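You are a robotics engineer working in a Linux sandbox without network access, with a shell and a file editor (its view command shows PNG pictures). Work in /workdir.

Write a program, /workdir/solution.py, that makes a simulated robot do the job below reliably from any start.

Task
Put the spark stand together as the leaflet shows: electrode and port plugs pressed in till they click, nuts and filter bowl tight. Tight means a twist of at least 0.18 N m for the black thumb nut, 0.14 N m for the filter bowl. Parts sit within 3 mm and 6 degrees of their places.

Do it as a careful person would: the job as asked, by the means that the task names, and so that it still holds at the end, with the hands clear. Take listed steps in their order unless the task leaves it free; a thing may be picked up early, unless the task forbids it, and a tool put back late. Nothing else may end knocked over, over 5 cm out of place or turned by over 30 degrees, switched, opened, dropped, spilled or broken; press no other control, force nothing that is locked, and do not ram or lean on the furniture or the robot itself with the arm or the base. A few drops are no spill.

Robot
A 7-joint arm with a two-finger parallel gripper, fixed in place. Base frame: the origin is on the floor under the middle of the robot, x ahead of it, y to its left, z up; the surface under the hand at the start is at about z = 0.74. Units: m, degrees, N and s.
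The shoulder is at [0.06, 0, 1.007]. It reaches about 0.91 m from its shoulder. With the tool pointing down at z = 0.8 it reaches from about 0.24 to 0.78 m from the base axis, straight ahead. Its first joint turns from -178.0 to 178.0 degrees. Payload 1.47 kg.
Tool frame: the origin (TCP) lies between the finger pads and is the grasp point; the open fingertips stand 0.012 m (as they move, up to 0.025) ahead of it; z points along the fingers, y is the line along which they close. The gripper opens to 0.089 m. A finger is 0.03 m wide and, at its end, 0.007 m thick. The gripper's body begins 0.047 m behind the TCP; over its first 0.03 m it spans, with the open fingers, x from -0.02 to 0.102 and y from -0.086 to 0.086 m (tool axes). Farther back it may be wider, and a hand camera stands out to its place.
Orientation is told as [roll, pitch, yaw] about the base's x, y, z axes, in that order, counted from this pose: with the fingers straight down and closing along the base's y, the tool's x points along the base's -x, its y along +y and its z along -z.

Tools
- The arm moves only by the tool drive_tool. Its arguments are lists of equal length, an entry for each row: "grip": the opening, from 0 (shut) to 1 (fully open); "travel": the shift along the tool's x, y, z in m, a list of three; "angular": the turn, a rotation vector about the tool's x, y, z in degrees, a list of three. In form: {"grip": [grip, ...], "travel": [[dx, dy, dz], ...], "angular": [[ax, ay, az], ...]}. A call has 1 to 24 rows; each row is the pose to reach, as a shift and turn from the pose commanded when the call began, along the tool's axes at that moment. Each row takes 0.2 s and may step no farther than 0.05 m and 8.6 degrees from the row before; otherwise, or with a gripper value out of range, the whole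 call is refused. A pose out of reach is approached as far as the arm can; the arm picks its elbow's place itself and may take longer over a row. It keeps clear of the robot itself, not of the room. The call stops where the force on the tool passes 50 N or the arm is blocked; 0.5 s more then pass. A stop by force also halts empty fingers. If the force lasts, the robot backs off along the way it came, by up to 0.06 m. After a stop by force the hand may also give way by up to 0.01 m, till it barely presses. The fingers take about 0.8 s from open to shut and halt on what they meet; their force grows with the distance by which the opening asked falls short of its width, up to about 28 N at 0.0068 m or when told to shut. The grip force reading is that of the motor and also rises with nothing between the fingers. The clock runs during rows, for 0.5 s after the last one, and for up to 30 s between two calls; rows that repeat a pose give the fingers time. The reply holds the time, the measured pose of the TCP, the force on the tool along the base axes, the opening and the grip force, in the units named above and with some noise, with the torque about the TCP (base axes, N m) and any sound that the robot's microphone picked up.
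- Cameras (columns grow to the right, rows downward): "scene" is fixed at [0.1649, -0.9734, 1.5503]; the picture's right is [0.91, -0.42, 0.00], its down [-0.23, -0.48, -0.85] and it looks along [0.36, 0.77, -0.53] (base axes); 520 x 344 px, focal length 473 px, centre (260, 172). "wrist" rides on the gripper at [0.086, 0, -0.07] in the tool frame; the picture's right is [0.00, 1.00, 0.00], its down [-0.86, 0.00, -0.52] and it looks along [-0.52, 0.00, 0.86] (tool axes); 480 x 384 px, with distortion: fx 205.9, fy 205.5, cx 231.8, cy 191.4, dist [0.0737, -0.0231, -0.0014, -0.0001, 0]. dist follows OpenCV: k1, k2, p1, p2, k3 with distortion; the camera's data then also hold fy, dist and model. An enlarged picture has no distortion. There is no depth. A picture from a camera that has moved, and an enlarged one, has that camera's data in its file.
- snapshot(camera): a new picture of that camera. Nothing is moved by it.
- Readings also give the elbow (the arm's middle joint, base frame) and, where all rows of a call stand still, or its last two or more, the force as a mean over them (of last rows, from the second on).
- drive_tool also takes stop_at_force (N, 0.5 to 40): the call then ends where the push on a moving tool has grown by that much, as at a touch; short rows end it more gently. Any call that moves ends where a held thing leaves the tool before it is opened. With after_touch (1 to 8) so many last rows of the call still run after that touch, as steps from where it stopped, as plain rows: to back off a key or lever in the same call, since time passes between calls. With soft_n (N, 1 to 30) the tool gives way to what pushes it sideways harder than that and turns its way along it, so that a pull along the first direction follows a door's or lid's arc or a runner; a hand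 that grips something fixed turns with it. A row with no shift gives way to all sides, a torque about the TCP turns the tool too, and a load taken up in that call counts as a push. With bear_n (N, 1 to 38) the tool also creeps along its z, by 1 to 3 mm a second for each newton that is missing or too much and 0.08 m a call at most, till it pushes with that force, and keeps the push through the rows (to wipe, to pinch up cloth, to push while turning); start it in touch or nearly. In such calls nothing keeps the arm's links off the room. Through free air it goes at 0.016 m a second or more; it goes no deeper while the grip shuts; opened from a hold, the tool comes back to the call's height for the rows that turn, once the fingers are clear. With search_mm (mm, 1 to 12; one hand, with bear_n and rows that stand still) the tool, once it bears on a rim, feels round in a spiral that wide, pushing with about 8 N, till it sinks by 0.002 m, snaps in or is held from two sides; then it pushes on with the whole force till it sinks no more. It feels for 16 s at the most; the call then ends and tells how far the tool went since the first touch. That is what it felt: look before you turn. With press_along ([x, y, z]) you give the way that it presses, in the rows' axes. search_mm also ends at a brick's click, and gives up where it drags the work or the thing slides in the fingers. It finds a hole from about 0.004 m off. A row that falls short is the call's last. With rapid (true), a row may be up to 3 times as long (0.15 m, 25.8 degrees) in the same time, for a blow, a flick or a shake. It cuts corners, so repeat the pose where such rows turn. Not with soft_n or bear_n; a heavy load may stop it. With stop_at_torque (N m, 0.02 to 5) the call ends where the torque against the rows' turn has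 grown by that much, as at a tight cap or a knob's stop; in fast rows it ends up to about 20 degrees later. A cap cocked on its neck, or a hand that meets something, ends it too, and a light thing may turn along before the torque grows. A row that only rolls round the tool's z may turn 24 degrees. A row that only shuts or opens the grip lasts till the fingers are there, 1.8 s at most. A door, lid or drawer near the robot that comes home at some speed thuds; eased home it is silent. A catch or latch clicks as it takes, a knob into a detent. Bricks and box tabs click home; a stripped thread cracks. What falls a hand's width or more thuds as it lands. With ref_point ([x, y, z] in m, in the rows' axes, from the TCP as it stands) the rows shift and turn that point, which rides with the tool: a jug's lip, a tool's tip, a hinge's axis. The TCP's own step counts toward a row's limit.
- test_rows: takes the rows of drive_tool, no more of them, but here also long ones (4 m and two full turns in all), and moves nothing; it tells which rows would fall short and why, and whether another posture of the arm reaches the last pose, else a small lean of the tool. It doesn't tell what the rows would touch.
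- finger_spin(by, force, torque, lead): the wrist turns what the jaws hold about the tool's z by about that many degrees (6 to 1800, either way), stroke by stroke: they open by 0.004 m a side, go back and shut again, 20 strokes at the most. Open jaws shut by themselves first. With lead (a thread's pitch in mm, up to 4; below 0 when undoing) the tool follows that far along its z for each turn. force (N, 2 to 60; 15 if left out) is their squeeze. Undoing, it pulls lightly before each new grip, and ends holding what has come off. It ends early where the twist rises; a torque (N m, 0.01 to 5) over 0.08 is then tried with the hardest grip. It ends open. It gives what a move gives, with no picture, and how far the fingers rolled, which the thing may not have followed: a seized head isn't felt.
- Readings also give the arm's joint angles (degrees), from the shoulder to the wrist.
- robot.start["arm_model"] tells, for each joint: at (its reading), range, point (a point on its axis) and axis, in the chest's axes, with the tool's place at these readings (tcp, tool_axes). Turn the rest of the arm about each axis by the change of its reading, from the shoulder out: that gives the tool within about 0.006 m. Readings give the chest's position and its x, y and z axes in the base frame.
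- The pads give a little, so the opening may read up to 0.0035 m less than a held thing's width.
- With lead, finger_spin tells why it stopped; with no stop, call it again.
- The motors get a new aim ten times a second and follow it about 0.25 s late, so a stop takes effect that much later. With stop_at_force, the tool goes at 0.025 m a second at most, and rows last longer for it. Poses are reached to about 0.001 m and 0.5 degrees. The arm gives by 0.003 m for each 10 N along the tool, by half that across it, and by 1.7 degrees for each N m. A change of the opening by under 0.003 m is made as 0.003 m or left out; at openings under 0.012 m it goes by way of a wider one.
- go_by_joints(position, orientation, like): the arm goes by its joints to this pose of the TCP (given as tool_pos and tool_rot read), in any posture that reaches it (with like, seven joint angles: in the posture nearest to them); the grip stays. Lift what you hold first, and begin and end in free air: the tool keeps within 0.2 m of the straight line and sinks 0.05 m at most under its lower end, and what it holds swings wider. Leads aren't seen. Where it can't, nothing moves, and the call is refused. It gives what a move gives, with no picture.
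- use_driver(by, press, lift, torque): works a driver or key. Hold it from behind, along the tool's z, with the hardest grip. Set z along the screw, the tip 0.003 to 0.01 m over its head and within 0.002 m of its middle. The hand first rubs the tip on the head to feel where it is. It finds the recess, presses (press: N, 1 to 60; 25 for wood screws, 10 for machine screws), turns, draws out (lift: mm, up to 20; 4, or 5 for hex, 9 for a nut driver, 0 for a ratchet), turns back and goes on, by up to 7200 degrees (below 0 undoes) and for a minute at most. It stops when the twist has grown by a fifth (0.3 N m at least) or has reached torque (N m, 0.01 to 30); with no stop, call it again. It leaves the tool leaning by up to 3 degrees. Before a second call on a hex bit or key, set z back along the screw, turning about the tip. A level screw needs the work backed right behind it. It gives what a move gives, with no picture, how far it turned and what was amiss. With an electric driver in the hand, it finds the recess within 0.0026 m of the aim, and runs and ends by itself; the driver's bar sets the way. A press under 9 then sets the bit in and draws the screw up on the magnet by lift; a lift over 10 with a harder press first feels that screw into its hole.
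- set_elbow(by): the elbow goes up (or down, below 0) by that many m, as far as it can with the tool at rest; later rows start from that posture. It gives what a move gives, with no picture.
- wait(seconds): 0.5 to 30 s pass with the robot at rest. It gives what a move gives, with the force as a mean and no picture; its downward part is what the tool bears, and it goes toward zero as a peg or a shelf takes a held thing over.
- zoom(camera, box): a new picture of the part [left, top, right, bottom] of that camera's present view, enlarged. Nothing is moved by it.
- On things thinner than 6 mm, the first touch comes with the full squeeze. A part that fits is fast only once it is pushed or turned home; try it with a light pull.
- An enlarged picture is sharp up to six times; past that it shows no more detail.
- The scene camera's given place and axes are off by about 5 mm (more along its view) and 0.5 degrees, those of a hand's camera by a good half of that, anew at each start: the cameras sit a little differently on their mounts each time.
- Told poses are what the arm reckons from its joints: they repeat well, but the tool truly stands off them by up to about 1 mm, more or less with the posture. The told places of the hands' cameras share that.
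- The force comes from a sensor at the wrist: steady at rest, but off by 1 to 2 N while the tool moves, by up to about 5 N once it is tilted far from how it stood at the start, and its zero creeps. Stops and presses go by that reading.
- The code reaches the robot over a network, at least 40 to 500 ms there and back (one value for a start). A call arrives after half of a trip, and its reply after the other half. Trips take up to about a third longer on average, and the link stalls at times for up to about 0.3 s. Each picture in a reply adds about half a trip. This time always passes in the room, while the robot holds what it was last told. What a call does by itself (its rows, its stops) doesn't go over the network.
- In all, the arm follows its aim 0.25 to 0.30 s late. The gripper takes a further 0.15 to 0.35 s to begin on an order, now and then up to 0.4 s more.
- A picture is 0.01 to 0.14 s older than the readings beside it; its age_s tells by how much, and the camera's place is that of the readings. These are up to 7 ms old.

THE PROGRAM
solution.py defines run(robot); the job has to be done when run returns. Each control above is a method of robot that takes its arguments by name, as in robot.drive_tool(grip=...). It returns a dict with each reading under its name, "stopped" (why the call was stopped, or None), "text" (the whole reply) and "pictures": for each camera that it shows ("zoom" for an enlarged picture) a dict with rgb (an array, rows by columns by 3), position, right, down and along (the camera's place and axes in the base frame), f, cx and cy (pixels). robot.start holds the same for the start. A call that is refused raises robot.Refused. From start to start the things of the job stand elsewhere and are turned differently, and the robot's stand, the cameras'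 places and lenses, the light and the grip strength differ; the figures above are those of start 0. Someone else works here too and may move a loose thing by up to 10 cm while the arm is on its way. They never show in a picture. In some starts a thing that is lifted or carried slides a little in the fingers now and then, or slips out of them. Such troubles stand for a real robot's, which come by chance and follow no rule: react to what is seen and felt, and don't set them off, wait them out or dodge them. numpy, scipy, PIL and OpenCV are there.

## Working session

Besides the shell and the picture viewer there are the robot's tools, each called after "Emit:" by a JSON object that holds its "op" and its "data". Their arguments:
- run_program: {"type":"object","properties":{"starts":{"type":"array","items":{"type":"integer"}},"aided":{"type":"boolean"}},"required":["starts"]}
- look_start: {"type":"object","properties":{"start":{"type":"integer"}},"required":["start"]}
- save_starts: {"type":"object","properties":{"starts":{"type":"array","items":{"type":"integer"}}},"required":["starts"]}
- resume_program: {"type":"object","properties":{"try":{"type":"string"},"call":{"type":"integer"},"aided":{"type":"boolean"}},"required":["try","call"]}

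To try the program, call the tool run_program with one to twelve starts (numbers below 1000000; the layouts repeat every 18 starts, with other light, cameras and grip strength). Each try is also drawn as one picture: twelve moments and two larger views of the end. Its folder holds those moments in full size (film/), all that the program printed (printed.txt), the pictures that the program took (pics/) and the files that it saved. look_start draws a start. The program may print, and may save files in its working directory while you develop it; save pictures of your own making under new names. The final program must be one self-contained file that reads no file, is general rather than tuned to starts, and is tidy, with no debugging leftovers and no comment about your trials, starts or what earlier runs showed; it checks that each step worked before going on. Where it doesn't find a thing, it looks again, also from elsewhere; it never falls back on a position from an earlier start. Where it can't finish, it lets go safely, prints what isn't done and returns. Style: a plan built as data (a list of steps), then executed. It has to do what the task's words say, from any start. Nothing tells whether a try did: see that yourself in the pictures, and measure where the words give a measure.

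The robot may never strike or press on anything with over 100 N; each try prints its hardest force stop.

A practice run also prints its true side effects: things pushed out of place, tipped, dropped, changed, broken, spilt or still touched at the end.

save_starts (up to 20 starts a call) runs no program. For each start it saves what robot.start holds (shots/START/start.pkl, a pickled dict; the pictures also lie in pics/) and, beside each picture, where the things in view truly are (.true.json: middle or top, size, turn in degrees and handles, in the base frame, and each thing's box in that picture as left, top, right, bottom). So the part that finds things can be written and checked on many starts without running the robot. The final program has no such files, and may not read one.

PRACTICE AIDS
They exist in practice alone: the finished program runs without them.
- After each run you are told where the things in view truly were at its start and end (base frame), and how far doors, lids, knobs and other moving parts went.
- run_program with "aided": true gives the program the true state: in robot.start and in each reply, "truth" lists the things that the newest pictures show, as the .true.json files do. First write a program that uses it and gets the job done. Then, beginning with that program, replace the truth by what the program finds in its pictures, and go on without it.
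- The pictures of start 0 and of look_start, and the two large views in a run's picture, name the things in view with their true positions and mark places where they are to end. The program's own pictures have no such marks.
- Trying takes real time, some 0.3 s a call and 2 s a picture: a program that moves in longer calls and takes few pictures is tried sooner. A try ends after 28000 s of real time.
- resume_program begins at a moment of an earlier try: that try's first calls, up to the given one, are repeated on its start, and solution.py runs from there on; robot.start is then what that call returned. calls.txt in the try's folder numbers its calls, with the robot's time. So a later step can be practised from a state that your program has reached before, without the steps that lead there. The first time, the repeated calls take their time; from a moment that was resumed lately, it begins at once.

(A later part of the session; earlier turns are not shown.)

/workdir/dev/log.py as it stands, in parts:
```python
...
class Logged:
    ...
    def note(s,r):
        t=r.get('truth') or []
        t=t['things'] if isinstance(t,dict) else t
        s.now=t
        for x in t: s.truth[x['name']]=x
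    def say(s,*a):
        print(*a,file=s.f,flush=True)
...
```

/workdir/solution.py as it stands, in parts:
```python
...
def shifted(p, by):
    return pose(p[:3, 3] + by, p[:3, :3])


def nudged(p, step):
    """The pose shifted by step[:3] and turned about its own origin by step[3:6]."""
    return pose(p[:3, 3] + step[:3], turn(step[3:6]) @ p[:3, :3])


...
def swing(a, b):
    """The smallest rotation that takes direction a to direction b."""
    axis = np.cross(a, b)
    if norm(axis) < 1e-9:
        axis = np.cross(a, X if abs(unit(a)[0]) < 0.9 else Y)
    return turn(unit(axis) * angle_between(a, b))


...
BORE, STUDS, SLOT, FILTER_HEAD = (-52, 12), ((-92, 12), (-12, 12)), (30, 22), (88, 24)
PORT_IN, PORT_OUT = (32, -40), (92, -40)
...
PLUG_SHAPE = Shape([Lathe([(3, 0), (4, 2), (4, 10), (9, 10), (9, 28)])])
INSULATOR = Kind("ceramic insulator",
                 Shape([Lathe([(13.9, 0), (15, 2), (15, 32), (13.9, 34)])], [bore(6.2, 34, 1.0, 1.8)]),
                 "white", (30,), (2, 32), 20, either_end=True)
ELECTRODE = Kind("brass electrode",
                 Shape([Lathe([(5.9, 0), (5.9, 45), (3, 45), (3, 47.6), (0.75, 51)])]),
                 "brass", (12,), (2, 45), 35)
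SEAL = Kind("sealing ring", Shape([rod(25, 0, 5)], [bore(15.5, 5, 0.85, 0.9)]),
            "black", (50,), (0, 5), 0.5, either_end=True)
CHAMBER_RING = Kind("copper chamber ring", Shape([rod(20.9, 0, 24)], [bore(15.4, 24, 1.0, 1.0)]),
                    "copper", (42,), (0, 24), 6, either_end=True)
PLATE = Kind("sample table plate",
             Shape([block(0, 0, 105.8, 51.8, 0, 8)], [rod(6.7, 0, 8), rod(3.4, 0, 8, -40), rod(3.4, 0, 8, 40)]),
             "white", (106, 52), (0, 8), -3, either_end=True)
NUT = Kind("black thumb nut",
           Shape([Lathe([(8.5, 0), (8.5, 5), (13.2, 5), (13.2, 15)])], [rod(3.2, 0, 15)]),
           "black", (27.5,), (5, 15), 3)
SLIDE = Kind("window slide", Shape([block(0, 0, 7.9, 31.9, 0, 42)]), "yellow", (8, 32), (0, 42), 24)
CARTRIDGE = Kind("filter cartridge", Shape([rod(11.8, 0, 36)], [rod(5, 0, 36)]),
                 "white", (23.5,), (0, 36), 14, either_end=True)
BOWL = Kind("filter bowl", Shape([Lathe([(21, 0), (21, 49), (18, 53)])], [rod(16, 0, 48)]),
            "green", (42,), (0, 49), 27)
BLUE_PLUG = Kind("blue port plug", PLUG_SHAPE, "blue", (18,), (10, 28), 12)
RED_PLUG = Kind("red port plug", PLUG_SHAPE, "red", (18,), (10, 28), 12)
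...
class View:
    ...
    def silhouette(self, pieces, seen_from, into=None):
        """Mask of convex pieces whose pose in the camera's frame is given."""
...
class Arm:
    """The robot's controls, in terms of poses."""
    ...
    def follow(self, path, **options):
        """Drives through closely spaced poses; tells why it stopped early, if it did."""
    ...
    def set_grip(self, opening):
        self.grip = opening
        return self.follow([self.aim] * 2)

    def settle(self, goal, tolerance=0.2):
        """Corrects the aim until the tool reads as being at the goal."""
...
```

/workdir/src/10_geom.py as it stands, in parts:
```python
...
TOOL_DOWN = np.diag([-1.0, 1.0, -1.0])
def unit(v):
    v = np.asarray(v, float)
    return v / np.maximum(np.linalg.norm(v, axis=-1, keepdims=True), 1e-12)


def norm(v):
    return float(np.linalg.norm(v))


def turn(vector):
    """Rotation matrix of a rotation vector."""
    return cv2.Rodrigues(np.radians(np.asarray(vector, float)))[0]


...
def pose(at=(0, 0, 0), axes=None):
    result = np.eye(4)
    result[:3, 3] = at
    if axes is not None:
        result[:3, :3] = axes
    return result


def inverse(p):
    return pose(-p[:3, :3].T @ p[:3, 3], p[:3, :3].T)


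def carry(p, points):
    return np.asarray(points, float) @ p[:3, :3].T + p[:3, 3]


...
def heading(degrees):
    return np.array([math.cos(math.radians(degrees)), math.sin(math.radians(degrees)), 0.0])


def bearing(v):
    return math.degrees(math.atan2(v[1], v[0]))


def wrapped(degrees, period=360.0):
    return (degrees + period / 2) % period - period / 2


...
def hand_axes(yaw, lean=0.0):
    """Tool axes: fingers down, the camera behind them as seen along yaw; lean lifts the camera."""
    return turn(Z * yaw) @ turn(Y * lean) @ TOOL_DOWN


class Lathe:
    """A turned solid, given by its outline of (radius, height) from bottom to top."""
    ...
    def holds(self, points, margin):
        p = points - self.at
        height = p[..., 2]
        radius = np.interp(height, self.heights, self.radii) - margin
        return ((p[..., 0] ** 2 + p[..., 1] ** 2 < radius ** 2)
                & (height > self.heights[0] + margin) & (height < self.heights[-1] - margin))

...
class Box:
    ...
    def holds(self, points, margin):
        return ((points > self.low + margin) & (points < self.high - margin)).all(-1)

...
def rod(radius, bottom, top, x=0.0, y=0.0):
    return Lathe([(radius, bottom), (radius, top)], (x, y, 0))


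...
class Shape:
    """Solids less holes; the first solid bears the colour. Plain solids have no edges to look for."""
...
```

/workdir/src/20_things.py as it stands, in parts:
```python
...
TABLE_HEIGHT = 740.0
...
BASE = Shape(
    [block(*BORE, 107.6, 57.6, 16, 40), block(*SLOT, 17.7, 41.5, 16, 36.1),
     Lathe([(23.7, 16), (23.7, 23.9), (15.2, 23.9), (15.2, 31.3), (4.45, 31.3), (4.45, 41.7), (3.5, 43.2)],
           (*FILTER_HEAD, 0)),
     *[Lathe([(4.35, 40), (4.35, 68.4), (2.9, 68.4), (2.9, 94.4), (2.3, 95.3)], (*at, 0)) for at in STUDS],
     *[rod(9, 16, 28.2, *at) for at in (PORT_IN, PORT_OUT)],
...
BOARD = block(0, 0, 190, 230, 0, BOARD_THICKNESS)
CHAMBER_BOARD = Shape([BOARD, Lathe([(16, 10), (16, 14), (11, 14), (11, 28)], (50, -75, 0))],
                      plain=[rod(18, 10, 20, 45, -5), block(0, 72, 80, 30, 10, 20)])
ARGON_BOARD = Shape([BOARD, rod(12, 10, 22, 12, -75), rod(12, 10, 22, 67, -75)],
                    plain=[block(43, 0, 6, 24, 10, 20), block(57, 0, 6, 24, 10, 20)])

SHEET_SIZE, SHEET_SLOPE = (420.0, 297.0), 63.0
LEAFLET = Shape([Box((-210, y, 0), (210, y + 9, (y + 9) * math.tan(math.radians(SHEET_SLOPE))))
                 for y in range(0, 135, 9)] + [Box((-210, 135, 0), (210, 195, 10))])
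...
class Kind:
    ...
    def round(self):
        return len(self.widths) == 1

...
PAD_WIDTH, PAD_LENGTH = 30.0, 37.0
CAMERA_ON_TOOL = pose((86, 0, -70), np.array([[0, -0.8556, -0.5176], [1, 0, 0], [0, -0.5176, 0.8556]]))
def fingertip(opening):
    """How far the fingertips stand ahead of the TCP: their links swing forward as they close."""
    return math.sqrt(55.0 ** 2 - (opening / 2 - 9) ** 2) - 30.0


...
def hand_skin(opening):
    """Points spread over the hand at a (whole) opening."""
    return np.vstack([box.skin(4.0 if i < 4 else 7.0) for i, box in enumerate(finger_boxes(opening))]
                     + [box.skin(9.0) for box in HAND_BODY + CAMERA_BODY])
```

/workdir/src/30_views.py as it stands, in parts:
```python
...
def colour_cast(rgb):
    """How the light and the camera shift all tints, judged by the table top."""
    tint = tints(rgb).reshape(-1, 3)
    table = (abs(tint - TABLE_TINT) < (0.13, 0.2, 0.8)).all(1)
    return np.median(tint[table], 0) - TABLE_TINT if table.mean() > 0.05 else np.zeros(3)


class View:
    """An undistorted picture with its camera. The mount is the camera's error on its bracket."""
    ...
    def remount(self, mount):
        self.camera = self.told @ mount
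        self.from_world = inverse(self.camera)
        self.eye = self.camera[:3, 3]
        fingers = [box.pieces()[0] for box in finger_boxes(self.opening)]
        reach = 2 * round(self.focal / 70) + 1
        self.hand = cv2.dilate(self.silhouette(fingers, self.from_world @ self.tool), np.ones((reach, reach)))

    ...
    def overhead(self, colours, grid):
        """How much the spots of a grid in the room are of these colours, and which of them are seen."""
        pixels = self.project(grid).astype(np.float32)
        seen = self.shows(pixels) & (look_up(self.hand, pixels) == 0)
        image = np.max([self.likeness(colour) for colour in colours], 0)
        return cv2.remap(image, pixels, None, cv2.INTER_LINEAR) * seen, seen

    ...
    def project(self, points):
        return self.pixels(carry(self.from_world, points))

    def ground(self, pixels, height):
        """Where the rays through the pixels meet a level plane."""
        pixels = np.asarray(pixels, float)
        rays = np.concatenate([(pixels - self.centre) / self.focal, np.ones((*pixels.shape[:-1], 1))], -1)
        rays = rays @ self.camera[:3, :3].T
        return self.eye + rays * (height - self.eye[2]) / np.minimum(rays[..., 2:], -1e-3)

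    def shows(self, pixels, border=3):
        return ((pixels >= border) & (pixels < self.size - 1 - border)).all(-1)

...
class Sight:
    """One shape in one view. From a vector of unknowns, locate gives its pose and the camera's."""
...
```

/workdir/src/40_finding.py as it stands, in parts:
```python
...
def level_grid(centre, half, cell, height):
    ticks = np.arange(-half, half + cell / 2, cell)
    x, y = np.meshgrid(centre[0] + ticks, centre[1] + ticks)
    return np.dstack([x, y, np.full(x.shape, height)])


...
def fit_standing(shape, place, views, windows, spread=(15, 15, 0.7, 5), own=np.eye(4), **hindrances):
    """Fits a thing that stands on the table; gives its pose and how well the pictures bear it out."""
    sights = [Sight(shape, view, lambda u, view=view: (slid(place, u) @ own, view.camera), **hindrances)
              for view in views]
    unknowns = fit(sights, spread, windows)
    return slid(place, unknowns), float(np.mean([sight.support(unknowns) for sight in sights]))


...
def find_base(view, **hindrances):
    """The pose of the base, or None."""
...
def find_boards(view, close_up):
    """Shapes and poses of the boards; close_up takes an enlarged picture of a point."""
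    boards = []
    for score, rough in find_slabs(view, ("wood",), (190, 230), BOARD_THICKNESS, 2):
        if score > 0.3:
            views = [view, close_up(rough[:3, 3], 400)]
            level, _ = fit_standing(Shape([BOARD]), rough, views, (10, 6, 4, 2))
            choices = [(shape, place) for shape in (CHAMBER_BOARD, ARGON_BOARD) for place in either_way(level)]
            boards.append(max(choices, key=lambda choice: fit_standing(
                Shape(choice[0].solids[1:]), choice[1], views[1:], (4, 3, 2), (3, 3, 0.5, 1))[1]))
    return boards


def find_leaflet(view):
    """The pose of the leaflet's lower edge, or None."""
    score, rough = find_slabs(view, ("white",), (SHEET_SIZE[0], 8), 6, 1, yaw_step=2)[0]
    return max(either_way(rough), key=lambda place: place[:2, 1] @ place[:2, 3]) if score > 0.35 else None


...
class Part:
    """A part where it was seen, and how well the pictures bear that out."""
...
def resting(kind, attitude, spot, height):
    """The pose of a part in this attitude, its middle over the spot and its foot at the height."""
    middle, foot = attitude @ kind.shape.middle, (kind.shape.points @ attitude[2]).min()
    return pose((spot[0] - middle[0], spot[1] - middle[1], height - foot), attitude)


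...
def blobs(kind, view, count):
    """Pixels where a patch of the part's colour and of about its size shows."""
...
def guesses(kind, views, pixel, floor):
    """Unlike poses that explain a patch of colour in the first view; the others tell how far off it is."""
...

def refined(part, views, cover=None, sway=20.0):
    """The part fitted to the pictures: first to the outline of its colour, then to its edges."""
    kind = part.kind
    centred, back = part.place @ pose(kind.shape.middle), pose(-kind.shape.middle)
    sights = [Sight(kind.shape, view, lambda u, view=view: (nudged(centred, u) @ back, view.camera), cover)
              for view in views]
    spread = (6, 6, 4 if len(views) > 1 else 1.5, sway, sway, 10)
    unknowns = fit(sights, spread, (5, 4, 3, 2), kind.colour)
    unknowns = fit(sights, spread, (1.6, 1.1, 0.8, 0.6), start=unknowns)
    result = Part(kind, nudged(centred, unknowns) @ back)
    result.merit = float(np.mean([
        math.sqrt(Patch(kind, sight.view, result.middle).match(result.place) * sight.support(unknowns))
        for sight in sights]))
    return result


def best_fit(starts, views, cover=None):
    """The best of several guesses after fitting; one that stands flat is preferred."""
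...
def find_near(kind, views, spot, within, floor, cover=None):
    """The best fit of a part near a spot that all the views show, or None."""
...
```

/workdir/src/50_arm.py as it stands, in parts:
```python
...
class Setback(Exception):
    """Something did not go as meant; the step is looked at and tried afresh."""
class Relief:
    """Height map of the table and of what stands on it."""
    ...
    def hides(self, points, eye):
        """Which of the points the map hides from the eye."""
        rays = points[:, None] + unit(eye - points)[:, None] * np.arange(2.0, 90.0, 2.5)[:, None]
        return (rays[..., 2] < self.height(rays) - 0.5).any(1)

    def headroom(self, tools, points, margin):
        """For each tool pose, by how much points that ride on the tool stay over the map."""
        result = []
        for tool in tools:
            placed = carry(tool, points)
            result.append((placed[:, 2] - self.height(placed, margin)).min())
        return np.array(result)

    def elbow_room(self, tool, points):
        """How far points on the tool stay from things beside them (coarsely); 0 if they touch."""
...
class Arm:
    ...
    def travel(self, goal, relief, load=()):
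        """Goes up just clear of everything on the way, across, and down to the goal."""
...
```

```bash
cd /workdir; python3 - <<'E'
p='src/20_things.py'; s=open(p).read()
s=s.replace('''CHAMBER_BOARD = Shape([BOARD, Lathe([(16, 10), (16, 14), (11, 14), (11, 28)], (50, -75, 0))],
''','''CHAMBER_BOARD = Shape([BOARD, Lathe([(16, 10), (16, 14), (11, 14), (11, 28)], (50, -75, 0))],
                      holes=[rod(6.3, 14, 28, 50, -75)],
''')
s=s.replace('''rod(12, 10, 22, 67, -75)],
''','''rod(12, 10, 22, 67, -75)],
                    holes=[rod(4.7, 10, 22, 12, -75), rod(4.7, 10, 22, 67, -75)],
''')
open(p,'w').write(s)
p='src/40_finding.py'; s=open(p).read()
s=s.replace("Shape(choice[0].solids[1:])","Shape(choice[0].solids[1:], choice[0].holes)")
open(p,'w').write(s)
E
cat > src/60_bench.py <<'E'

# ---------------------------------------------------------------------------
# Looking round, and keeping track of what is where.
# ---------------------------------------------------------------------------

class Eye:
    """The hand's camera."""

    def __init__(self, arm):
        self.arm = arm
        self.lens = arm.robot.start["pictures"]["wrist"]
        self.mount, self.cast = np.eye(4), None

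    def picture(self, point=None, span=None):
        """The whole view, or an enlarged one that is span wide at the point."""
        height, width = self.lens["rgb"].shape[:2]
        box = np.array([0.0, 0.0, width, height])
        if point is not None:
            seen = carry(inverse(self.arm.tool @ CAMERA_ON_TOOL @ self.mount), point)
            centre = seen[:2] / seen[2] * self.lens["f"] + (self.lens["cx"], self.lens["cy"])
            size = box[2:] * np.clip(self.lens["f"] * span / seen[2] / width, 1 / 6, 1)
            corner = np.clip(centre - size / 2, 0, box[2:] - size)
            box = np.r_[corner, corner + size]
        picture = self.arm.robot.zoom(camera="wrist", box=box.tolist())["pictures"]["zoom"]
        if self.cast is None:
            self.cast = colour_cast(picture["rgb"])
        return View(picture, self.arm.tool, self.arm.opening, self.mount, self.cast)

    def stations(self, point, distance, relief):
        """Tool poses from which the point is in plain view, with their joint angles and a cost for each."""
        tools, costs = [], []
        for yaw, lean, (across, up), stretch in itertools.product(
                range(0, 360, 30), (-15, 5, 30), ((0, -6), (-24, -14), (24, -14)), (1.0, 1.6)):
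            attitude = hand_axes(bearing(point) + yaw, lean)
            ray = unit([math.tan(math.radians(across)), math.tan(math.radians(up)), 1])
            tools.append(pose(point - attitude @ carry(CAMERA_ON_TOOL, ray * distance * stretch), attitude))
            costs.append(60 * (stretch - 1) + 0.2 * abs(across) + 0.2 * abs(lean - 5))
        tools, costs = np.array(tools), np.array(costs)
        joints, ease = self.arm.ease(tools, relief)
        usable = ease > 4
        usable[usable] = relief.headroom(tools[usable], hand_skin(89), 18) > 20
        costs = costs + [40 * relief.hides(point[None] + 6 * Z, (tool @ CAMERA_ON_TOOL)[:3, 3])[0] for tool in tools]
        return tools[usable], joints[usable], costs[usable]

    def look(self, point, span, distance, relief, count, unlike=()):
        """Pictures of a point from well separated directions, the first of them from above."""
        tools, joints, costs = self.stations(point, distance, relief)
        if not len(tools):
            raise Setback("a spot cannot be looked at")
        directions = unit((tools @ CAMERA_ON_TOOL)[:, :3, 3] - point)
        slants, views = np.degrees(np.arccos(directions[:, 2])), []
        for _ in range(count):
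            earlier = [unit(view.eye - point) for view in [*unlike, *views]]
            if earlier:
                apart = np.degrees(np.arccos((directions @ np.transpose(earlier)).max(1).clip(-1, 1)))
                dislike = 3 * np.maximum(45 - apart, 0) + 2 * np.maximum(slants - 45, 0)
            else:
                dislike = 2 * np.maximum(slants - 10, 0)
            effort = 0.15 * abs(joints - self.arm.joints).max(1)
            self.arm.travel(tools[(costs + dislike + effort).argmin()], relief)
            views.append(self.picture(point, span))
        return views


class Bench:
    """What is known of the table and of the things on it."""

    def __init__(self, eye, wanted):
        self.eye, self.arm = eye, eye.arm
        self.wanted = list(wanted)      # the kinds of the parts that are still to be fitted
        self.base = None
        self.boards, self.leaflet = [], []
        self.loose, self.fitted = [], []
        self.mistaken = []
        self.overview = None

    def assembly(self):
        return [(part.kind.shape, self.base @ part.place) for part in self.fitted]

    def fixed(self):
        return [(BASE, self.base)] + self.boards + self.leaflet + self.assembly()

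    def relief(self, without=None):
        loose = [(part.kind.shape, part.place) for part in self.loose if part is not without]
        return Relief(self.fixed() + loose, self.table)

    @property
    def table(self):
        return self.base[2, 3]

    def rise_to_overview(self, direction):
        tall = Relief([], TABLE_HEIGHT + 160)
        self.arm.travel(pose(heading(direction) * 470 + Z * (TABLE_HEIGHT + 390), hand_axes(direction + 180, 28)), tall)
        self.overview = self.eye.picture()

    def find_fixed_things(self):
        """Finds the base, the boards and the leaflet from high above."""
        ahead = bearing(self.arm.tool[:3, 3] if self.base is None else self.base[:3, 3])
        for aside in (0, 40, -40, 80, -80, 20, -20):
            self.rise_to_overview(ahead + aside)
            base = find_base(self.overview, cover=Relief(self.assembly(), TABLE_HEIGHT))
            if base is not None:
                break
        else:
            raise Setback("the base is not to be seen")
        if abs(wrapped(bearing(base[:3, 3]) - ahead - aside)) > 8:
            self.rise_to_overview(bearing(base[:3, 3]))
        self.base = base if self.base is None else pose(np.r_[base[:2, 3], self.table], base[:3, :3])
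        self.boards = find_boards(self.overview, self.eye.picture)
        leaflet = find_leaflet(self.overview)
        if leaflet is None:
            leaflet = pose(base[:3, 3] + 140 * heading(bearing(base[:3, 3])), turn(Z * (bearing(base[:3, 3]) - 90)))
        self.leaflet = [(LEAFLET, leaflet)]

    def calibrate(self):
        """Looks at the base from all round, to learn just how the camera sits and where the base is."""
        middle, relief, views = self.base[:3, 3] + 30 * Z, self.relief(), []
        for yaw, lean, distance in ((180, 20, 250), (-100, -10, 230), (-35, 15, 210), (35, 0, 260), (100, 5, 210)):
            attitude = hand_axes(bearing(middle) + yaw, lean)
            tools = [pose(middle - attitude @ carry(CAMERA_ON_TOOL, unit((0, -0.14, 1)) * (distance + more)), attitude)
                     for more in (0, 40, 80)]
            usable = (self.arm.ease(tools, relief)[1] > 0) & (relief.headroom(tools, hand_skin(89), 18) > 35)
            if usable.any():
                self.arm.travel(tools[usable.argmax()], relief)
                views.append(self.eye.picture(middle, 290))
        mount, base, support = calibrate(views, self.base)
        if len(views) < 3 or support < 0.45:
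            raise Setback("the base does not look as it should")
        self.eye.mount, self.base = mount, base
        self.overview.remount(mount)

    def plausible(self, part):
        """Whether a part could be there: not inside anything, and not in mid-air."""
        core = carry(part.place, part.kind.shape.middle + 0.6 * (part.kind.shape.points - part.kind.shape.middle))
        buried = np.any([shape.holds(carry(inverse(place), core)) for shape, place in self.fixed()], 0)
        mistaken = any(kind is part.kind and norm(spot - part.middle) < 10 for kind, spot in self.mistaken)
        foot = carry(part.place, part.kind.shape.points)[:, 2].min() - self.table
        return np.mean(buried) < 0.4 and -8 < foot < 100 and not mistaken

    def sightings(self, kind, views):
        """All that could be a part of this kind in a pair of views."""
        floor, cover = Relief(self.boards, self.table), Relief(self.fixed(), self.table)
        backdrop = Relief(self.leaflet, self.table)
        for first, view in enumerate(views):
            for pixel in blobs(kind, view, 7):
                if not backdrop.hides(view.ground(pixel, self.table + 12)[None], view.eye)[0]:
                    starts = guesses(kind, views[first:] + views[:first], pixel, floor)
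                    part = best_fit([start for start in starts if self.plausible(start)][:3], views, cover)
                    if part and part.merit > 0.45 and self.plausible(part):
                        yield part

    def survey(self, spots, span=430):
        """Looks round the spots for loose parts; what is known of other places is kept."""
        for spot in spots:
            spot = np.r_[spot[:2], self.table + 20]
            views = self.eye.look(spot, span, 330, self.relief(), 2)
            found = [part for part in self.loose
                     if not all(view.shows(view.project(part.middle), 40) for view in views)]
            for kind in dict.fromkeys(self.wanted):
                found += self.sightings(kind, views)
            self.loose = []
            for part in sorted(found, key=lambda part: -part.merit):
                apart = all(norm(part.middle - other.middle) > 0.4 * (min(part.kind.widths) + min(other.kind.widths))
                            for other in self.loose)
                if apart and len(self.known(part.kind)) < self.wanted.count(part.kind):
                    self.loose.append(part)

    def known(self, kind):
        return [part for part in self.loose if part.kind is kind]

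    def examine(self, part):
        """Looks closely at a part; gives it as it now stands, or None if it is not there."""
        kind, relief = part.kind, self.relief()
        floor, cover = Relief(self.boards, self.table), self.relief(without=part)
        span, views = 2 * kind.shape.reach + 60, []
        for count, enough in ((2, 0.72), (1, 0.62), (1, 0.5)):
            views += self.eye.look(part.middle, span, 170, relief, count, views)
            found = find_near(kind, views, part.middle, kind.shape.reach + 20, floor, cover)
            if found is None or found.merit < 0.35 or found.merit > enough:
                break
        self.loose.remove(part)
        if found is None or found.merit < 0.5 or not self.plausible(found):
            return None
        self.loose.append(found)
        return found

    def search_spots(self, last_seen):
        """Lists of spots to look round for a missing part, each list farther afield than the one before."""
        base, ahead = self.base[:3, 3], bearing(self.base[:3, 3])
        if last_seen is not None:
            yield [last_seen]
        for _, place in self.boards:
            yield [place[:3, 3]]
        yield [base]
        for aside, out in ((0, 380), (35, 420), (-35, 420), (40, 680), (-40, 680), (15, 740), (-15, 740)):
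            yield [heading(ahead + aside) * out]

    def locate(self, kind, last_seen=None):
        """A loose part of this kind, seen from close by just now."""
        searches = self.search_spots(last_seen)
        while True:
            for part in sorted(self.known(kind), key=lambda part: -part.merit):
                found = self.examine(part)
                if found:
                    return found
                self.mistaken.append((kind, part.middle))
                if last_seen is None:
                    last_seen = part.middle
                    searches = self.search_spots(last_seen)
            spots = next(searches, None)
            if spots is None:
                self.mistaken = []
                raise Setback(f"the {kind.name} is not to be seen")
            self.survey(spots)

    def free_spots(self, near):
        """Spots of bare table to stand a part on, the handiest first."""
        cell = 10.0
        grid = level_grid(heading(bearing(self.base[:3, 3])) * 450, 400, cell, self.table)
        bare = (self.overview.overhead(["table"], grid)[0] > 0.3) & (self.relief().height(grid, 6) < self.table + 2)
        bare = cv2.morphologyEx(np.uint8(bare), cv2.MORPH_CLOSE, np.ones((2, 2)))
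        room = cv2.distanceTransform(np.pad(bare, 1), cv2.DIST_L2, 5)[1:-1, 1:-1] * cell
        out = np.linalg.norm(grid[..., :2], axis=-1)
        cost = (0.15 * np.linalg.norm(grid - near, axis=-1) + abs(out - np.clip(out, 390, 520))
                + 3 * np.maximum(100 - room, 0) + 1e4 * (room < 45))
        spots = []
        while len(spots) < 4 and cost.min() < 1e4:
            spots.append(grid[np.unravel_index(cost.argmin(), cost.shape)])
            cost[np.linalg.norm(grid - spots[-1], axis=-1) < 110] = 1e4
        return spots
E
cat > src/70_grasps.py <<'E'

# ---------------------------------------------------------------------------
# Choosing how to take a part so that it can also be set down.
# ---------------------------------------------------------------------------

@dataclass(frozen=True)
class Grasp:
    """A way to hold a part. Slant is the angle between the fingers and the part's axis."""

    held: np.ndarray        # the part's pose in the tool's frame
    width: float
    slant: float
    cost: float


@dataclass(frozen=True)
class Stance:
    """A pose of the hand at a part, with the opening that there is room for."""

    tool: np.ndarray
    opening: float
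    cost: float


def grasps(kind, slant):
    """Grasps that close along the part's y, the best first."""
    width, found = kind.widths[-1], []
    attitude = turn(Y * slant) @ TOOL_DOWN
    line = np.linspace(*kind.waist, 41)[:, None] * Z
    if slant == 0:
        tips = [(kind.tip + more) * Z for more in (0, 3, -3, 6, 10)]
    else:
        tips = [height * Z + attitude[:, 2] * beyond for height in np.linspace(*kind.waist, 7)[1:-1]
                for beyond in (0, 3, 6, 10, 15)]
    for rank, tip in enumerate(tips):
        on_pad = (line - tip) @ attitude
        covered = (abs(on_pad[:, 0]) < PAD_WIDTH / 2 - 1) & (on_pad[:, 2] < -0.4) & (on_pad[:, 2] > -PAD_LENGTH)
        contact = covered.mean() * np.ptp(kind.waist)
        held = inverse(pose(tip - attitude[:, 2] * fingertip(width), attitude))
        if contact >= min(8.0, 0.55 * np.ptp(kind.waist)) and carry(held, kind.shape.points)[:, 2].min() > -36:
            off_centre = abs(line[covered, 2].mean() - np.mean(kind.waist))
            cost = 6 * rank if slant == 0 else 10 + 1.5 * max(20 - contact, 0) + 0.5 * off_centre
            found.append(Grasp(held, width, slant, cost))
    return sorted(found, key=lambda grasp: grasp.cost)


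def equivalents(kind, place, step=15):
    """The poses in which a part looks the same as in this one, chosen so that its y is level."""
    places = [place]
    if kind.either_end and place[2, 2] < 0.3:
        places.append(place @ pose(kind.height * Z, turn(Y * 180)))
    result = []
    for place in places:
        spins = (0, 180)
        if kind.round:
            level = bearing(place[2, :2]) if abs(place[2, 2]) < 0.999 else 0.0
            spins = level + (np.arange(0, 360, step) if abs(place[2, 2]) > 0.85 else
                             np.array([0, 180, 15, -15, 165, 195]))
        result += [place @ pose(axes=turn(Z * spin)) for spin in spins]
    return result


class Reach:
    """Rates poses of the hand at a part that may stand in any of several poses."""

    def __init__(self, arm, places, relief, gaps):
        self.arm, self.places, self.relief, self.gaps = arm, np.array(places), relief, gaps
        self.eased = {}

    def costs(self, grasp):
        """How awkward the arm is for each of the poses; all grasps of one slant are much alike in that."""
        if grasp.slant not in self.eased:
            tools = self.places @ inverse(grasp.held)
            costs = np.full(len(tools), np.inf)
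            downward = tools[:, 2, 2] < -0.42
            if downward.any():
                joints, ease = self.arm.ease(tools[downward], self.relief)
                lean = np.degrees(np.arccos(-tools[downward, 2, 2].clip(-1, 1)))
                costs[downward] = np.where(ease > -4, np.maximum(20 - ease, 0) + 0.04 * abs(joints[:, 6])
                                           + 0.1 * lean + 40 * abs(tools[downward, 2, 1]), np.inf)
            self.eased[grasp.slant] = costs
        return self.eased[grasp.slant]

    def best(self, grasp):
        """The best stance for a grasp, or None."""
        costs, best = self.costs(grasp), None
        for index in np.argsort(costs):
            if costs[index] >= (best.cost if best else np.inf):
                break
            tool = self.places[index] @ inverse(grasp.held)
            if self.relief.elbow_room(tool, hand_skin(round(grasp.width))) == 0:
                continue
            for rank, gap in enumerate(self.gaps):
                opening = min(round(grasp.width + gap), 88)
                room = self.relief.elbow_room(tool, hand_skin(opening))
                cost = costs[index] + 8 * rank + 40 / max(room, 1e-6) - 4
                if room and (best is None or cost < best.cost):
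                    best = Stance(tool, opening, cost)
        return best


def plan_move(kind, taking, setting, slants):
    """The best (grasp, stance to take it, stance to set it down) over the slants, or None."""
    best, lowest = None, np.inf
    for slant in slants:
        for grasp in grasps(kind, slant):
            floor = grasp.cost + taking.costs(grasp).min()
            if floor >= lowest or floor + setting.costs(grasp).min() >= lowest:
                break
            take = taking.best(grasp)
            put = take and setting.best(grasp)
            if put and grasp.cost + take.cost + put.cost < lowest:
                best, lowest = (grasp, take, put), grasp.cost + take.cost + put.cost
    return best
E
sed -n 1,5p runs/008_start18/calls.txt
```

```text
1 5.6 s drive_tool
2 6.8 s drive_tool
3 7.3 s zoom
4 8.0 s snapshot
5 8.7 s zoom
```

```bash
cd /workdir; cat > src/80_work.py <<'E'

# ---------------------------------------------------------------------------
# Handling the parts.
# ---------------------------------------------------------------------------

@dataclass(frozen=True)
class Step:
    """One part to fit. Heights are those of the part's foot over the table."""

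    kind: Kind
    at: tuple               # its place on the base
    mouth: float            # where it first meets its seat
    home: float             # where it ends
    finish: str = "lay"     # "lay", "click" or "screw"
    slants: tuple = (0,)    # how the hand may hold it while setting it in
    torque: float = 0.0     # N m
    pitch: float = 0.0


SLANTED = (0, 35, -35, 45, -45, 55, -55)
TURNING = (0, 20, -20, 35, -35, 45, -45, 52, -52, 58, -58)
LAYING = (90, -90, 70, -70, 110, -110, 125, -125, 135, -135, 145, -145, 55, -55, 35, -35)


class Hand:
    """Takes parts, carries them and sets them down."""

    def __init__(self, bench):
        self.bench, self.arm, self.eye = bench, bench.arm, bench.eye
        self.kind = self.held = self.width = None

    def load(self):
        return [carry(self.held, self.kind.shape.points)] if self.kind else []

    def rise(self, height):
        self.arm.line(shifted(self.arm.aim, height * Z))
        self.arm.aim = self.arm.tool

    def take(self, part, grasp, stance):
        """Goes over the part, checks that it is still there, grips it and lifts it."""
        arm, kind = self.arm, part.kind
        arm.grip = stance.opening
        top = carry(part.place, kind.shape.points)[:, 2].max()
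        above = shifted(stance.tool, Z * (top + 14 - carry(stance.tool, hand_skin(stance.opening))[:, 2].min()))
        arm.travel(above, self.bench.relief())
        arm.settle(above)
        view = self.eye.picture(part.middle, 2 * kind.shape.reach + 40)
        again = refined(part, [view], self.bench.relief(without=part), sway=0.01, rise=0.05)
        note("recheck", (again.middle - part.middle).round(2), round(again.merit, 2))
        if again.merit < 0.4 or norm(again.middle - part.middle) > 3:
            raise Setback(f"the {kind.name} is not where it was")
        goal = shifted(stance.tool, again.middle - part.middle)
        stop = arm.line(goal, step=5, stop_at_force=7)
        if stop and arm.tool[2, 3] > goal[2, 3] + 2:
            raise Setback(f"the fingers met something on their way to the {kind.name}")
        arm.settle(goal)
        self.held = inverse(arm.tool) @ goal @ grasp.held
        self.held[1, 3] = 0
        arm.set_grip(max(grasp.width - 8, 0))
        if abs(arm.opening + 1.5 - grasp.width) > 4.5:
            raise Setback(f"the fingers did not close on the {kind.name}")
        self.kind, self.width = kind, arm.opening
        self.bench.loose.remove(part)
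        self.rise(22)

    def check_hold(self):
        if self.arm.opening < self.width - 3:
            raise Setback(f"the {self.kind.name} slipped out")

    def see_held(self):
        """Measures how the part sits between the fingers."""
        self.check_hold()
        shape, tool = self.kind.shape, self.arm.tool
        view = self.eye.picture(carry(tool @ self.held, shape.middle), 2 * shape.reach + 24)
        centred, back = self.held @ pose(shape.middle), pose(-shape.middle)
        sight = Sight(shape, view, lambda u: (tool @ nudged(centred, u) @ back, view.camera))
        near = fit([sight], (1, 0.15, 0.5, 0.2, 0.2, 0.2), (1.6, 1.1, 0.8, 0.5))
        spread = (6, 0.15, 6, 0.3, 10, 0.3)
        far = fit([sight], spread, (1.6, 1.1, 0.8, 0.5), start=fit([sight], spread, (7, 5, 3, 2), self.kind.colour))
        note("held", near.round(2), round(sight.support(near), 2), far.round(2), round(sight.support(far), 2))
        best = far if sight.support(far) > 1.15 * sight.support(near) + 0.03 else near
        self.held = nudged(centred, best) @ back

    def tool_for(self, place, tool):
        """The tool pose, much like the given one, that brings the held part to a pose."""
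        now = tool @ self.held
        axes = swing(now[:3, 2], place[:3, 2] * np.sign(now[:3, 2] @ place[:3, 2])) @ now[:3, :3]
        if not self.kind.round:
            axes = turn(Z * wrapped(bearing(place[:3, 1]) - bearing(axes[:, 1]), 180)) @ axes
        middle = self.kind.shape.middle
        return pose(carry(place, middle) - axes @ middle, axes) @ inverse(self.held)

    def let_go(self, opening):
        self.kind = None
        self.arm.set_grip(opening)

    def set_down(self, grasp, stance):
        """Stands the held part on the table."""
        arm, kind = self.arm, self.kind
        place = stance.tool @ grasp.held
        arm.travel(shifted(stance.tool, 18 * Z), self.bench.relief(), self.load())
        self.see_held()
        goal = self.tool_for(place, stance.tool)
        arm.line(shifted(goal, 8 * Z))
        arm.line(shifted(goal, -3 * Z), step=1, stop_at_force=3)
        self.bench.loose.append(Part(kind, arm.tool @ self.held))
        self.let_go(stance.opening)
        self.rise(kind.height + 15)


class Fitter:
    """Does the steps of the plan."""

    def __init__(self, robot, plan):
        self.arm = Arm(robot)
        self.eye = Eye(self.arm)
        self.bench = Bench(self.eye, [step.kind for step in plan])
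        self.hand = Hand(self.bench)

    def look_round(self):
        self.bench.find_fixed_things()
        self.bench.calibrate()
        self.bench.survey([place[:3, 3] for _, place in self.bench.boards])

    def seat(self, step, height=None):
        return self.bench.base @ pose((*step.at, step.home if height is None else height))

    def fetch(self, step):
        """Gets the part into the hand in a grasp that fits it, standing it up first if need be."""
        kind = step.kind
        for _ in range(5):
            part = self.bench.locate(kind)
            relief = self.bench.relief(without=part)
            note("found", kind.name, part.middle.round(1), round(part.tilt), round(part.merit, 2))
            taking = Reach(self.arm, equivalents(kind, part.place), relief, (18, 11, 7))
            seating = Reach(self.arm, equivalents(kind, self.seat(step)), relief, (12, 7))
            move = plan_move(kind, taking, seating, step.slants)
            if move:
                note("move", move[0].slant, [round(m.cost) for m in move])
                self.hand.take(part, *move[:2])
                return move[0], move[2]
            move = self.plan_turning(part, taking, relief)
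            note("turn", move[0].slant, [round(m.cost) for m in move])
            self.hand.take(part, *move[:2])
            self.hand.set_down(move[0], move[2])
        raise Setback(f"the {kind.name} would not stand up")

    def plan_turning(self, part, taking, relief):
        """A move that stands the part up on the bare table, or else lays it down where that is easier."""
        kind, spots = part.kind, self.bench.free_spots(part.middle)
        for spot in spots if kind.shape is not PLUG_SHAPE else ():
            upright = [pose(spot, turn(Z * yaw)) for yaw in range(0, 360, 15)]
            move = plan_move(kind, taking, Reach(self.arm, upright, relief, (18,)), TURNING)
            if move:
                return move
        for spot in spots:
            lying = [resting(kind, turn(Z * (bearing(spot) + yaw)) @ turn(Y * tilt), spot, spot[2])
                     for yaw in (90, -90) for tilt in (90, -90)]
            move = plan_move(kind, taking, Reach(self.arm, lying, relief, (18,)), LAYING)
            if move:
                return move
        raise Setback(f"the fingers cannot get at the {kind.name}")

    def check_base(self, step):
        """Fits the base to a picture taken from where the hand is; gives its pose."""
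        hand, bench = self.hand, self.bench
        view = self.eye.picture(self.seat(step)[:3, 3], 210)
        blocked = None
        if hand.kind:
            blocked = cv2.dilate(view.silhouette(hand.kind.shape.pieces, view.from_world @ self.arm.tool @ hand.held),
                                 np.ones((11, 11)))
        base, support = fit_standing(BASE, bench.base, [view], (2.5, 1.6, 1.1, 0.8, 0.6), (2, 2, 0.5, 1),
                                     cover=Relief(bench.assembly(), bench.table), blocked=blocked)
        note("base", (carry(base, (*step.at, 0)) - carry(bench.base, (*step.at, 0))).round(2),
             round(bearing(base[:3, 0]) - bearing(bench.base[:3, 0]), 2), round(support, 2))
        if support < 0.35:
            raise Setback("the base is not where it was")
        return base

    def insert(self, step, stance):
        """Brings the held part over its seat, lines it up by eye, and lowers it till it bears."""
        arm, hand = self.arm, self.hand
        hover = shifted(stance.tool, Z * (step.mouth + 8 - step.home))
        arm.travel(hover, self.bench.relief(), hand.load())
        arm.settle(hover)
        hand.see_held()
        seat = self.check_base(step) @ pose((*step.at, step.home))
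        goal = hand.tool_for(seat, stance.tool)
        arm.line(shifted(goal, Z * (step.mouth + 3 - step.home)))
        arm.settle(shifted(goal, Z * (step.mouth + 3 - step.home)), 0.12)
        arm.line(shifted(arm.aim, -Z * (step.mouth + 5 - step.home)), step=1.5, stop_at_force=4)
        left = arm.tool[2, 3] - goal[2, 3]
        note("left", round(left, 1), (arm.tool[:2, 3] - goal[:2, 3]).round(2), arm.force)
        return goal

    def do(self, step):
        arm, hand = self.arm, self.hand
        grasp, stance = self.fetch(step)
        goal = self.insert(step, stance)
        if step.finish == "click" and grasp.slant == 0:
            for force in (12, 24, 36):
                arm.follow([arm.aim] * 8, bear_n=force)
                note("left", round(arm.tool[2, 3] - goal[2, 3], 1))
            arm.follow([arm.aim] * 5, bear_n=2)
        if step.finish == "screw":
            for _ in range(4):
                reply = arm.take(arm.robot.finger_spin(by=1800, force=15, torque=step.torque, lead=step.pitch))
                note("left", round(arm.tool[2, 3] - goal[2, 3], 1), reply["text"])
                if reply["stopped"]:
                    break
            arm.aim = arm.tool
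        hand.let_go(stance.opening)
        hand.rise(45)
        self.bench.fitted.append(Part(step.kind, pose((*step.at, step.home))))
        self.bench.wanted.remove(step.kind)
        self.eye.picture(self.seat(step)[:3, 3], 120)


PLAN = [
    Step(INSULATOR, BORE, mouth=40, home=22),
    Step(ELECTRODE, BORE, mouth=56, home=22, finish="click", slants=SLANTED),
    Step(SEAL, BORE, mouth=73, home=40),
    Step(CHAMBER_RING, BORE, mouth=73, home=45),
    Step(PLATE, BORE, mouth=95.5, home=69),
    Step(NUT, STUDS[0], mouth=95.5, home=77, finish="screw", torque=0.26, pitch=1.0),
    Step(NUT, STUDS[1], mouth=95.5, home=77, finish="screw", torque=0.26, pitch=1.0),
    Step(SLIDE, SLOT, mouth=36, home=16),
    Step(CARTRIDGE, FILTER_HEAD, mouth=43, home=31.3),
    Step(BOWL, FILTER_HEAD, mouth=67.5, home=24, finish="screw", torque=0.2, pitch=2.0),
    Step(BLUE_PLUG, PORT_IN, mouth=28.2, home=18.2, finish="click", slants=SLANTED),
    Step(RED_PLUG, PORT_OUT, mouth=28.2, home=18.2, finish="click", slants=SLANTED),
]
E
python3 - <<'E'
p='/workdir/src/40_finding.py'; s=open(p).read()
s=s.replace("def refined(part, views, cover=None, sway=20.0):","def refined(part, views, cover=None, sway=20.0, rise=4.0):")
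s=s.replace("spread = (6, 6, 4 if len(views) > 1 else 1.5, sway, sway, 10)","spread = (6, 6, rise, sway, sway, 10)")
open(p,'w').write(s)
E
cat > dev/x1.py <<'E'
def run(robot):
    global note
    robot=Logged(robot); note=lambda *a:robot.say('#',*a)
    f=Fitter(robot,PLAN)
    try:
        f.look_round()
        note('mount',f.eye.mount[:3,3].round(1),f.bench.base[:3,3].round(1))
        for p in f.bench.loose: note(p.kind.name,p.middle.round(),round(p.tilt),round(p.merit,2))
        for st in PLAN:
            note('=====',st.kind.name)
            f.do(st)
            note('truth',[(t['centre'],t['tilt']) for t in robot.now if t['name']==st.kind.name])
    except Exception: traceback.print_exc(); note(traceback.format_exc())
E
cat > b.sh <<'E'
cd /workdir; cat src/*.py dev/log.py dev/$1.py > solution.py; python3 -m py_compile solution.py
E
sh b.sh x1
```

```text
(no output)
```

Emit:
{"op": "run_program", "data": {"starts": [18], "aided": true}}

```text
start 18: the program ran to its end; ended at 407 s after 211 calls; force stops 0; side effects: none; picture: runs/009_start18/film.png
truly, at the start (base frame, m): spark stand base middle [0.647, 0.01, 0.788], turned -92.0 degrees; ceramic insulator middle [0.54, 0.354, 0.767], turned -96.0 degrees; sealing ring middle [0.632, 0.234, 0.762], turned -91.0 degrees; copper chamber ring middle [0.634, 0.329, 0.762], turned -91.0 degrees; sample table plate middle [0.71, 0.277, 0.764], turned -91.0 degrees; window slide middle [0.64, -0.3, 0.771], turned -90.0 degrees; filter cartridge middle [0.62, -0.167, 0.768], turned -55.0 degrees; brass electrode middle [0.562, 0.23, 0.779], turned -91.0 degrees; black thumb nut middle [0.672, -0.222, 0.757], turned 37.0 degrees; black thumb nut middle [0.712, -0.158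, 0.757], turned -8.0 degrees; filter bowl middle [0.566, -0.21, 0.771], turned 2.0 degrees; blue port plug middle [0.544, -0.156, 0.759], turned 72.0 degrees; red port plug middle [0.752, -0.34, 0.759], turned 21.0 degrees; plug stand middle [0.565, -0.262, 0.756], turned -90.0 degrees; plug stand middle [0.565, -0.317, 0.756], turned -90.0 degrees; argon line board middle [0.64, -0.25, 0.75], turned -90.0 degrees
truly, at the end (base frame, m): spark stand base middle [0.647, 0.01, 0.788], turned -92.0 degrees; ceramic insulator middle [0.659, 0.061, 0.779], turned -71.0 degrees; sealing ring middle [0.441, -0.084, 0.764], turned -11.0 degrees; copper chamber ring middle [0.634, 0.329, 0.762], turned -91.0 degrees; sample table plate middle [0.71, 0.277, 0.764], turned -91.0 degrees; window slide middle [0.64, -0.3, 0.771], turned -90.0 degrees; filter cartridge middle [0.62, -0.167, 0.768], turned -55.0 degrees; black thumb nut middle [0.672, -0.222, 0.757], turned 37.0 degrees; black thumb nut middle [0.712, -0.158, 0.757], turned -8.0 degrees; filter bowl middle [0.566, -0.21, 0.771], turned 2.0 degrees; blue port plug middle [0.544, -0.156, 0.759], turned 72.0 degrees; red port plug middle [0.752, -0.34, 0.759], turned 21.0 degrees; plug stand middle [0.565, -0.262, 0.756], turned -90.0 degrees; argon line board middle [0.64, -0.25, 0.75], turned -90.0 degrees; plug stand middle [0.565, -0.317, 0.756], turned -90.0 degrees; electrode rest middle [0.562, 0.23, 0.759], turned -91.0 degrees
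Traceback (most recent call last):
  File "solution.py", line 1660, in run
    f.do(st)
    ~~~~^^^^
  File "solution.py", line 1587, in do
    grasp, stance = self.fetch(step)
                    ~~~~~~~~~~^^^^^^
  File "solution.py", line 1535, in fetch
    raise Setback(f"the {kind.name} would not stand up")
<run_path>.Setback: the sealing ring would not stand up
```

```bash
cd /workdir; wc -l src/*.py solution.py | tail -12; cat > dev/lg.sh <<'E'
# usage: lg.sh run from to  (compact log)
f=$(ls -d /workdir/runs/$1*/ | head -1)log.txt
awk -v a=$2 -v b=$3 '/^[0-9]/{n=$1} n>=a && n<=b' $f | grep -v ' zoom ' | sed -E "s/ q\[[^]]*\]//; s/'//g; s/, /,/g; s/ drive//; s/stop_at_force/saf/"
E
grep '^#' runs/009_start18/log.txt | head -60; grep -n '=====' runs/009_start18/log.txt
```

```text
    12 src/00_head.py
   188 src/10_geom.py
   113 src/20_things.py
   231 src/30_views.py
   259 src/40_finding.py
   242 src/50_arm.py
   230 src/60_bench.py
   114 src/70_grasps.py
   232 src/80_work.py
  1662 solution.py
  3283 total
# mount [-2.4 -2.7  4.5] [645.2  10.  740.7]
# filter bowl [ 566. -210.  772.] 89 0.85
# copper chamber ring [634. 329. 763.] 0 0.78
# red port plug [ 752. -340.  759.] 92 0.78
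# sample table plate [710. 277. 765.] 0 0.77
# black thumb nut [ 712. -157.  758.] 0 0.73
# black thumb nut [ 673. -221.  757.] 0 0.72
# ceramic insulator [540. 354. 768.] 0 0.7
# filter cartridge [ 620. -167.  769.] 0 0.7
# window slide [ 640. -300.  772.] 0 0.7
# sealing ring [633. 234. 764.] 0 0.69
# blue port plug [ 543. -156.  760.] 91 0.68
# brass electrode [562. 230. 780.] 0 0.62
# ===== ceramic insulator
# found ceramic insulator [539.8 353.6 768. ] 0 0.79
# move 0 [0, 0, 2]
# recheck [-0.15  0.1   0.  ] 0.81
# held [ 0.18 -0.04 -0.04 -0.03  0.05  0.  ] 0.76 [ 0.15 -0.04  0.03 -0.06  0.39  0.  ] 0.77
# base [ 0.04 -0.25  0.27] -0.03 0.77
# left -0.0 [ 0.72 -0.27] [ 0.1 -0.1  0. ]
# truth [([0.66, 0.061, 0.779], 0)]
# ===== brass electrode
# found brass electrode [562.2 230.2 780.4] 0 0.82
# move 0 [0, 0, 2]
# recheck [ 0.05 -0.05  0.  ] 0.81
# held [-0.42 -0.03 -0.06  0.01 -0.01  0.  ] 0.64 [-1.61  0.   -2.56  0.01  5.1  -0.  ] 0.33
# base [ 0.1  -0.15  0.11] 0.0 0.77
# left 1.7 [0.56 0.15] [0.1 0.  0.6]
# left 1.4
# left -0.8
# left -1.7
# truth [([0.659, 0.061, 0.788], 0)]
# ===== sealing ring
# found sealing ring [632.2 233.6 763.2] 0 0.83
# turn -35 [33, 6, 20]
# recheck [ 0.31  0.03 -0.  ] 0.68
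# held [ 0.71  0.01  0.19  0.02  0.01 -0.02] 0.71 [ 0.69  0.01  0.22  0.04  0.03 -0.03] 0.71
# found sealing ring [492.2  99.7 764.7] 90 0.84
# turn -90 [32, 4, 4]
# recheck [-0.06 -0.14 -0.01] 0.88
# held [-0.7  -0.1   0.04 -0.   -0.02 -0.  ] 0.84 [-0.84 -0.09  0.17  0.    0.07 -0.01] 0.84
# found sealing ring [480.7  -4.1 765. ] 90 0.82
# turn -90 [32, 4, 4]
# recheck [-0.05 -0.25 -0.01] 0.87
# held [ 0.13 -0.12  0.35 -0.   -0.02 -0.03] 0.82 [-0.13 -0.11  0.6  -0.    0.16 -0.08] 0.82
# found sealing ring [ 440.2 -102.8  764.7] 90 0.82
# turn -90 [32, 3, 4]
# recheck [ 0.18 -0.01 -0.01] 0.87
# held [ 0.35 -0.07  0.11 -0.    0.01  0.02] 0.8 [ 0.21 -0.07  0.23 -0.    0.15  0.04] 0.8
# found sealing ring [440.7  16.8 764.9] 90 0.84
# turn -90 [32, 4, 4]
# recheck [-0.13  0.21 -0.01] 0.86
# held [-0.94  0.2   0.44  0.   -0.11 -0.02] 0.8 [-1.03  0.21  0.51 -0.   -0.26 -0.06] 0.81
# Traceback (most recent call last):
40:# ===== ceramic insulator
81:# ===== brass electrode
130:# ===== sealing ring
```

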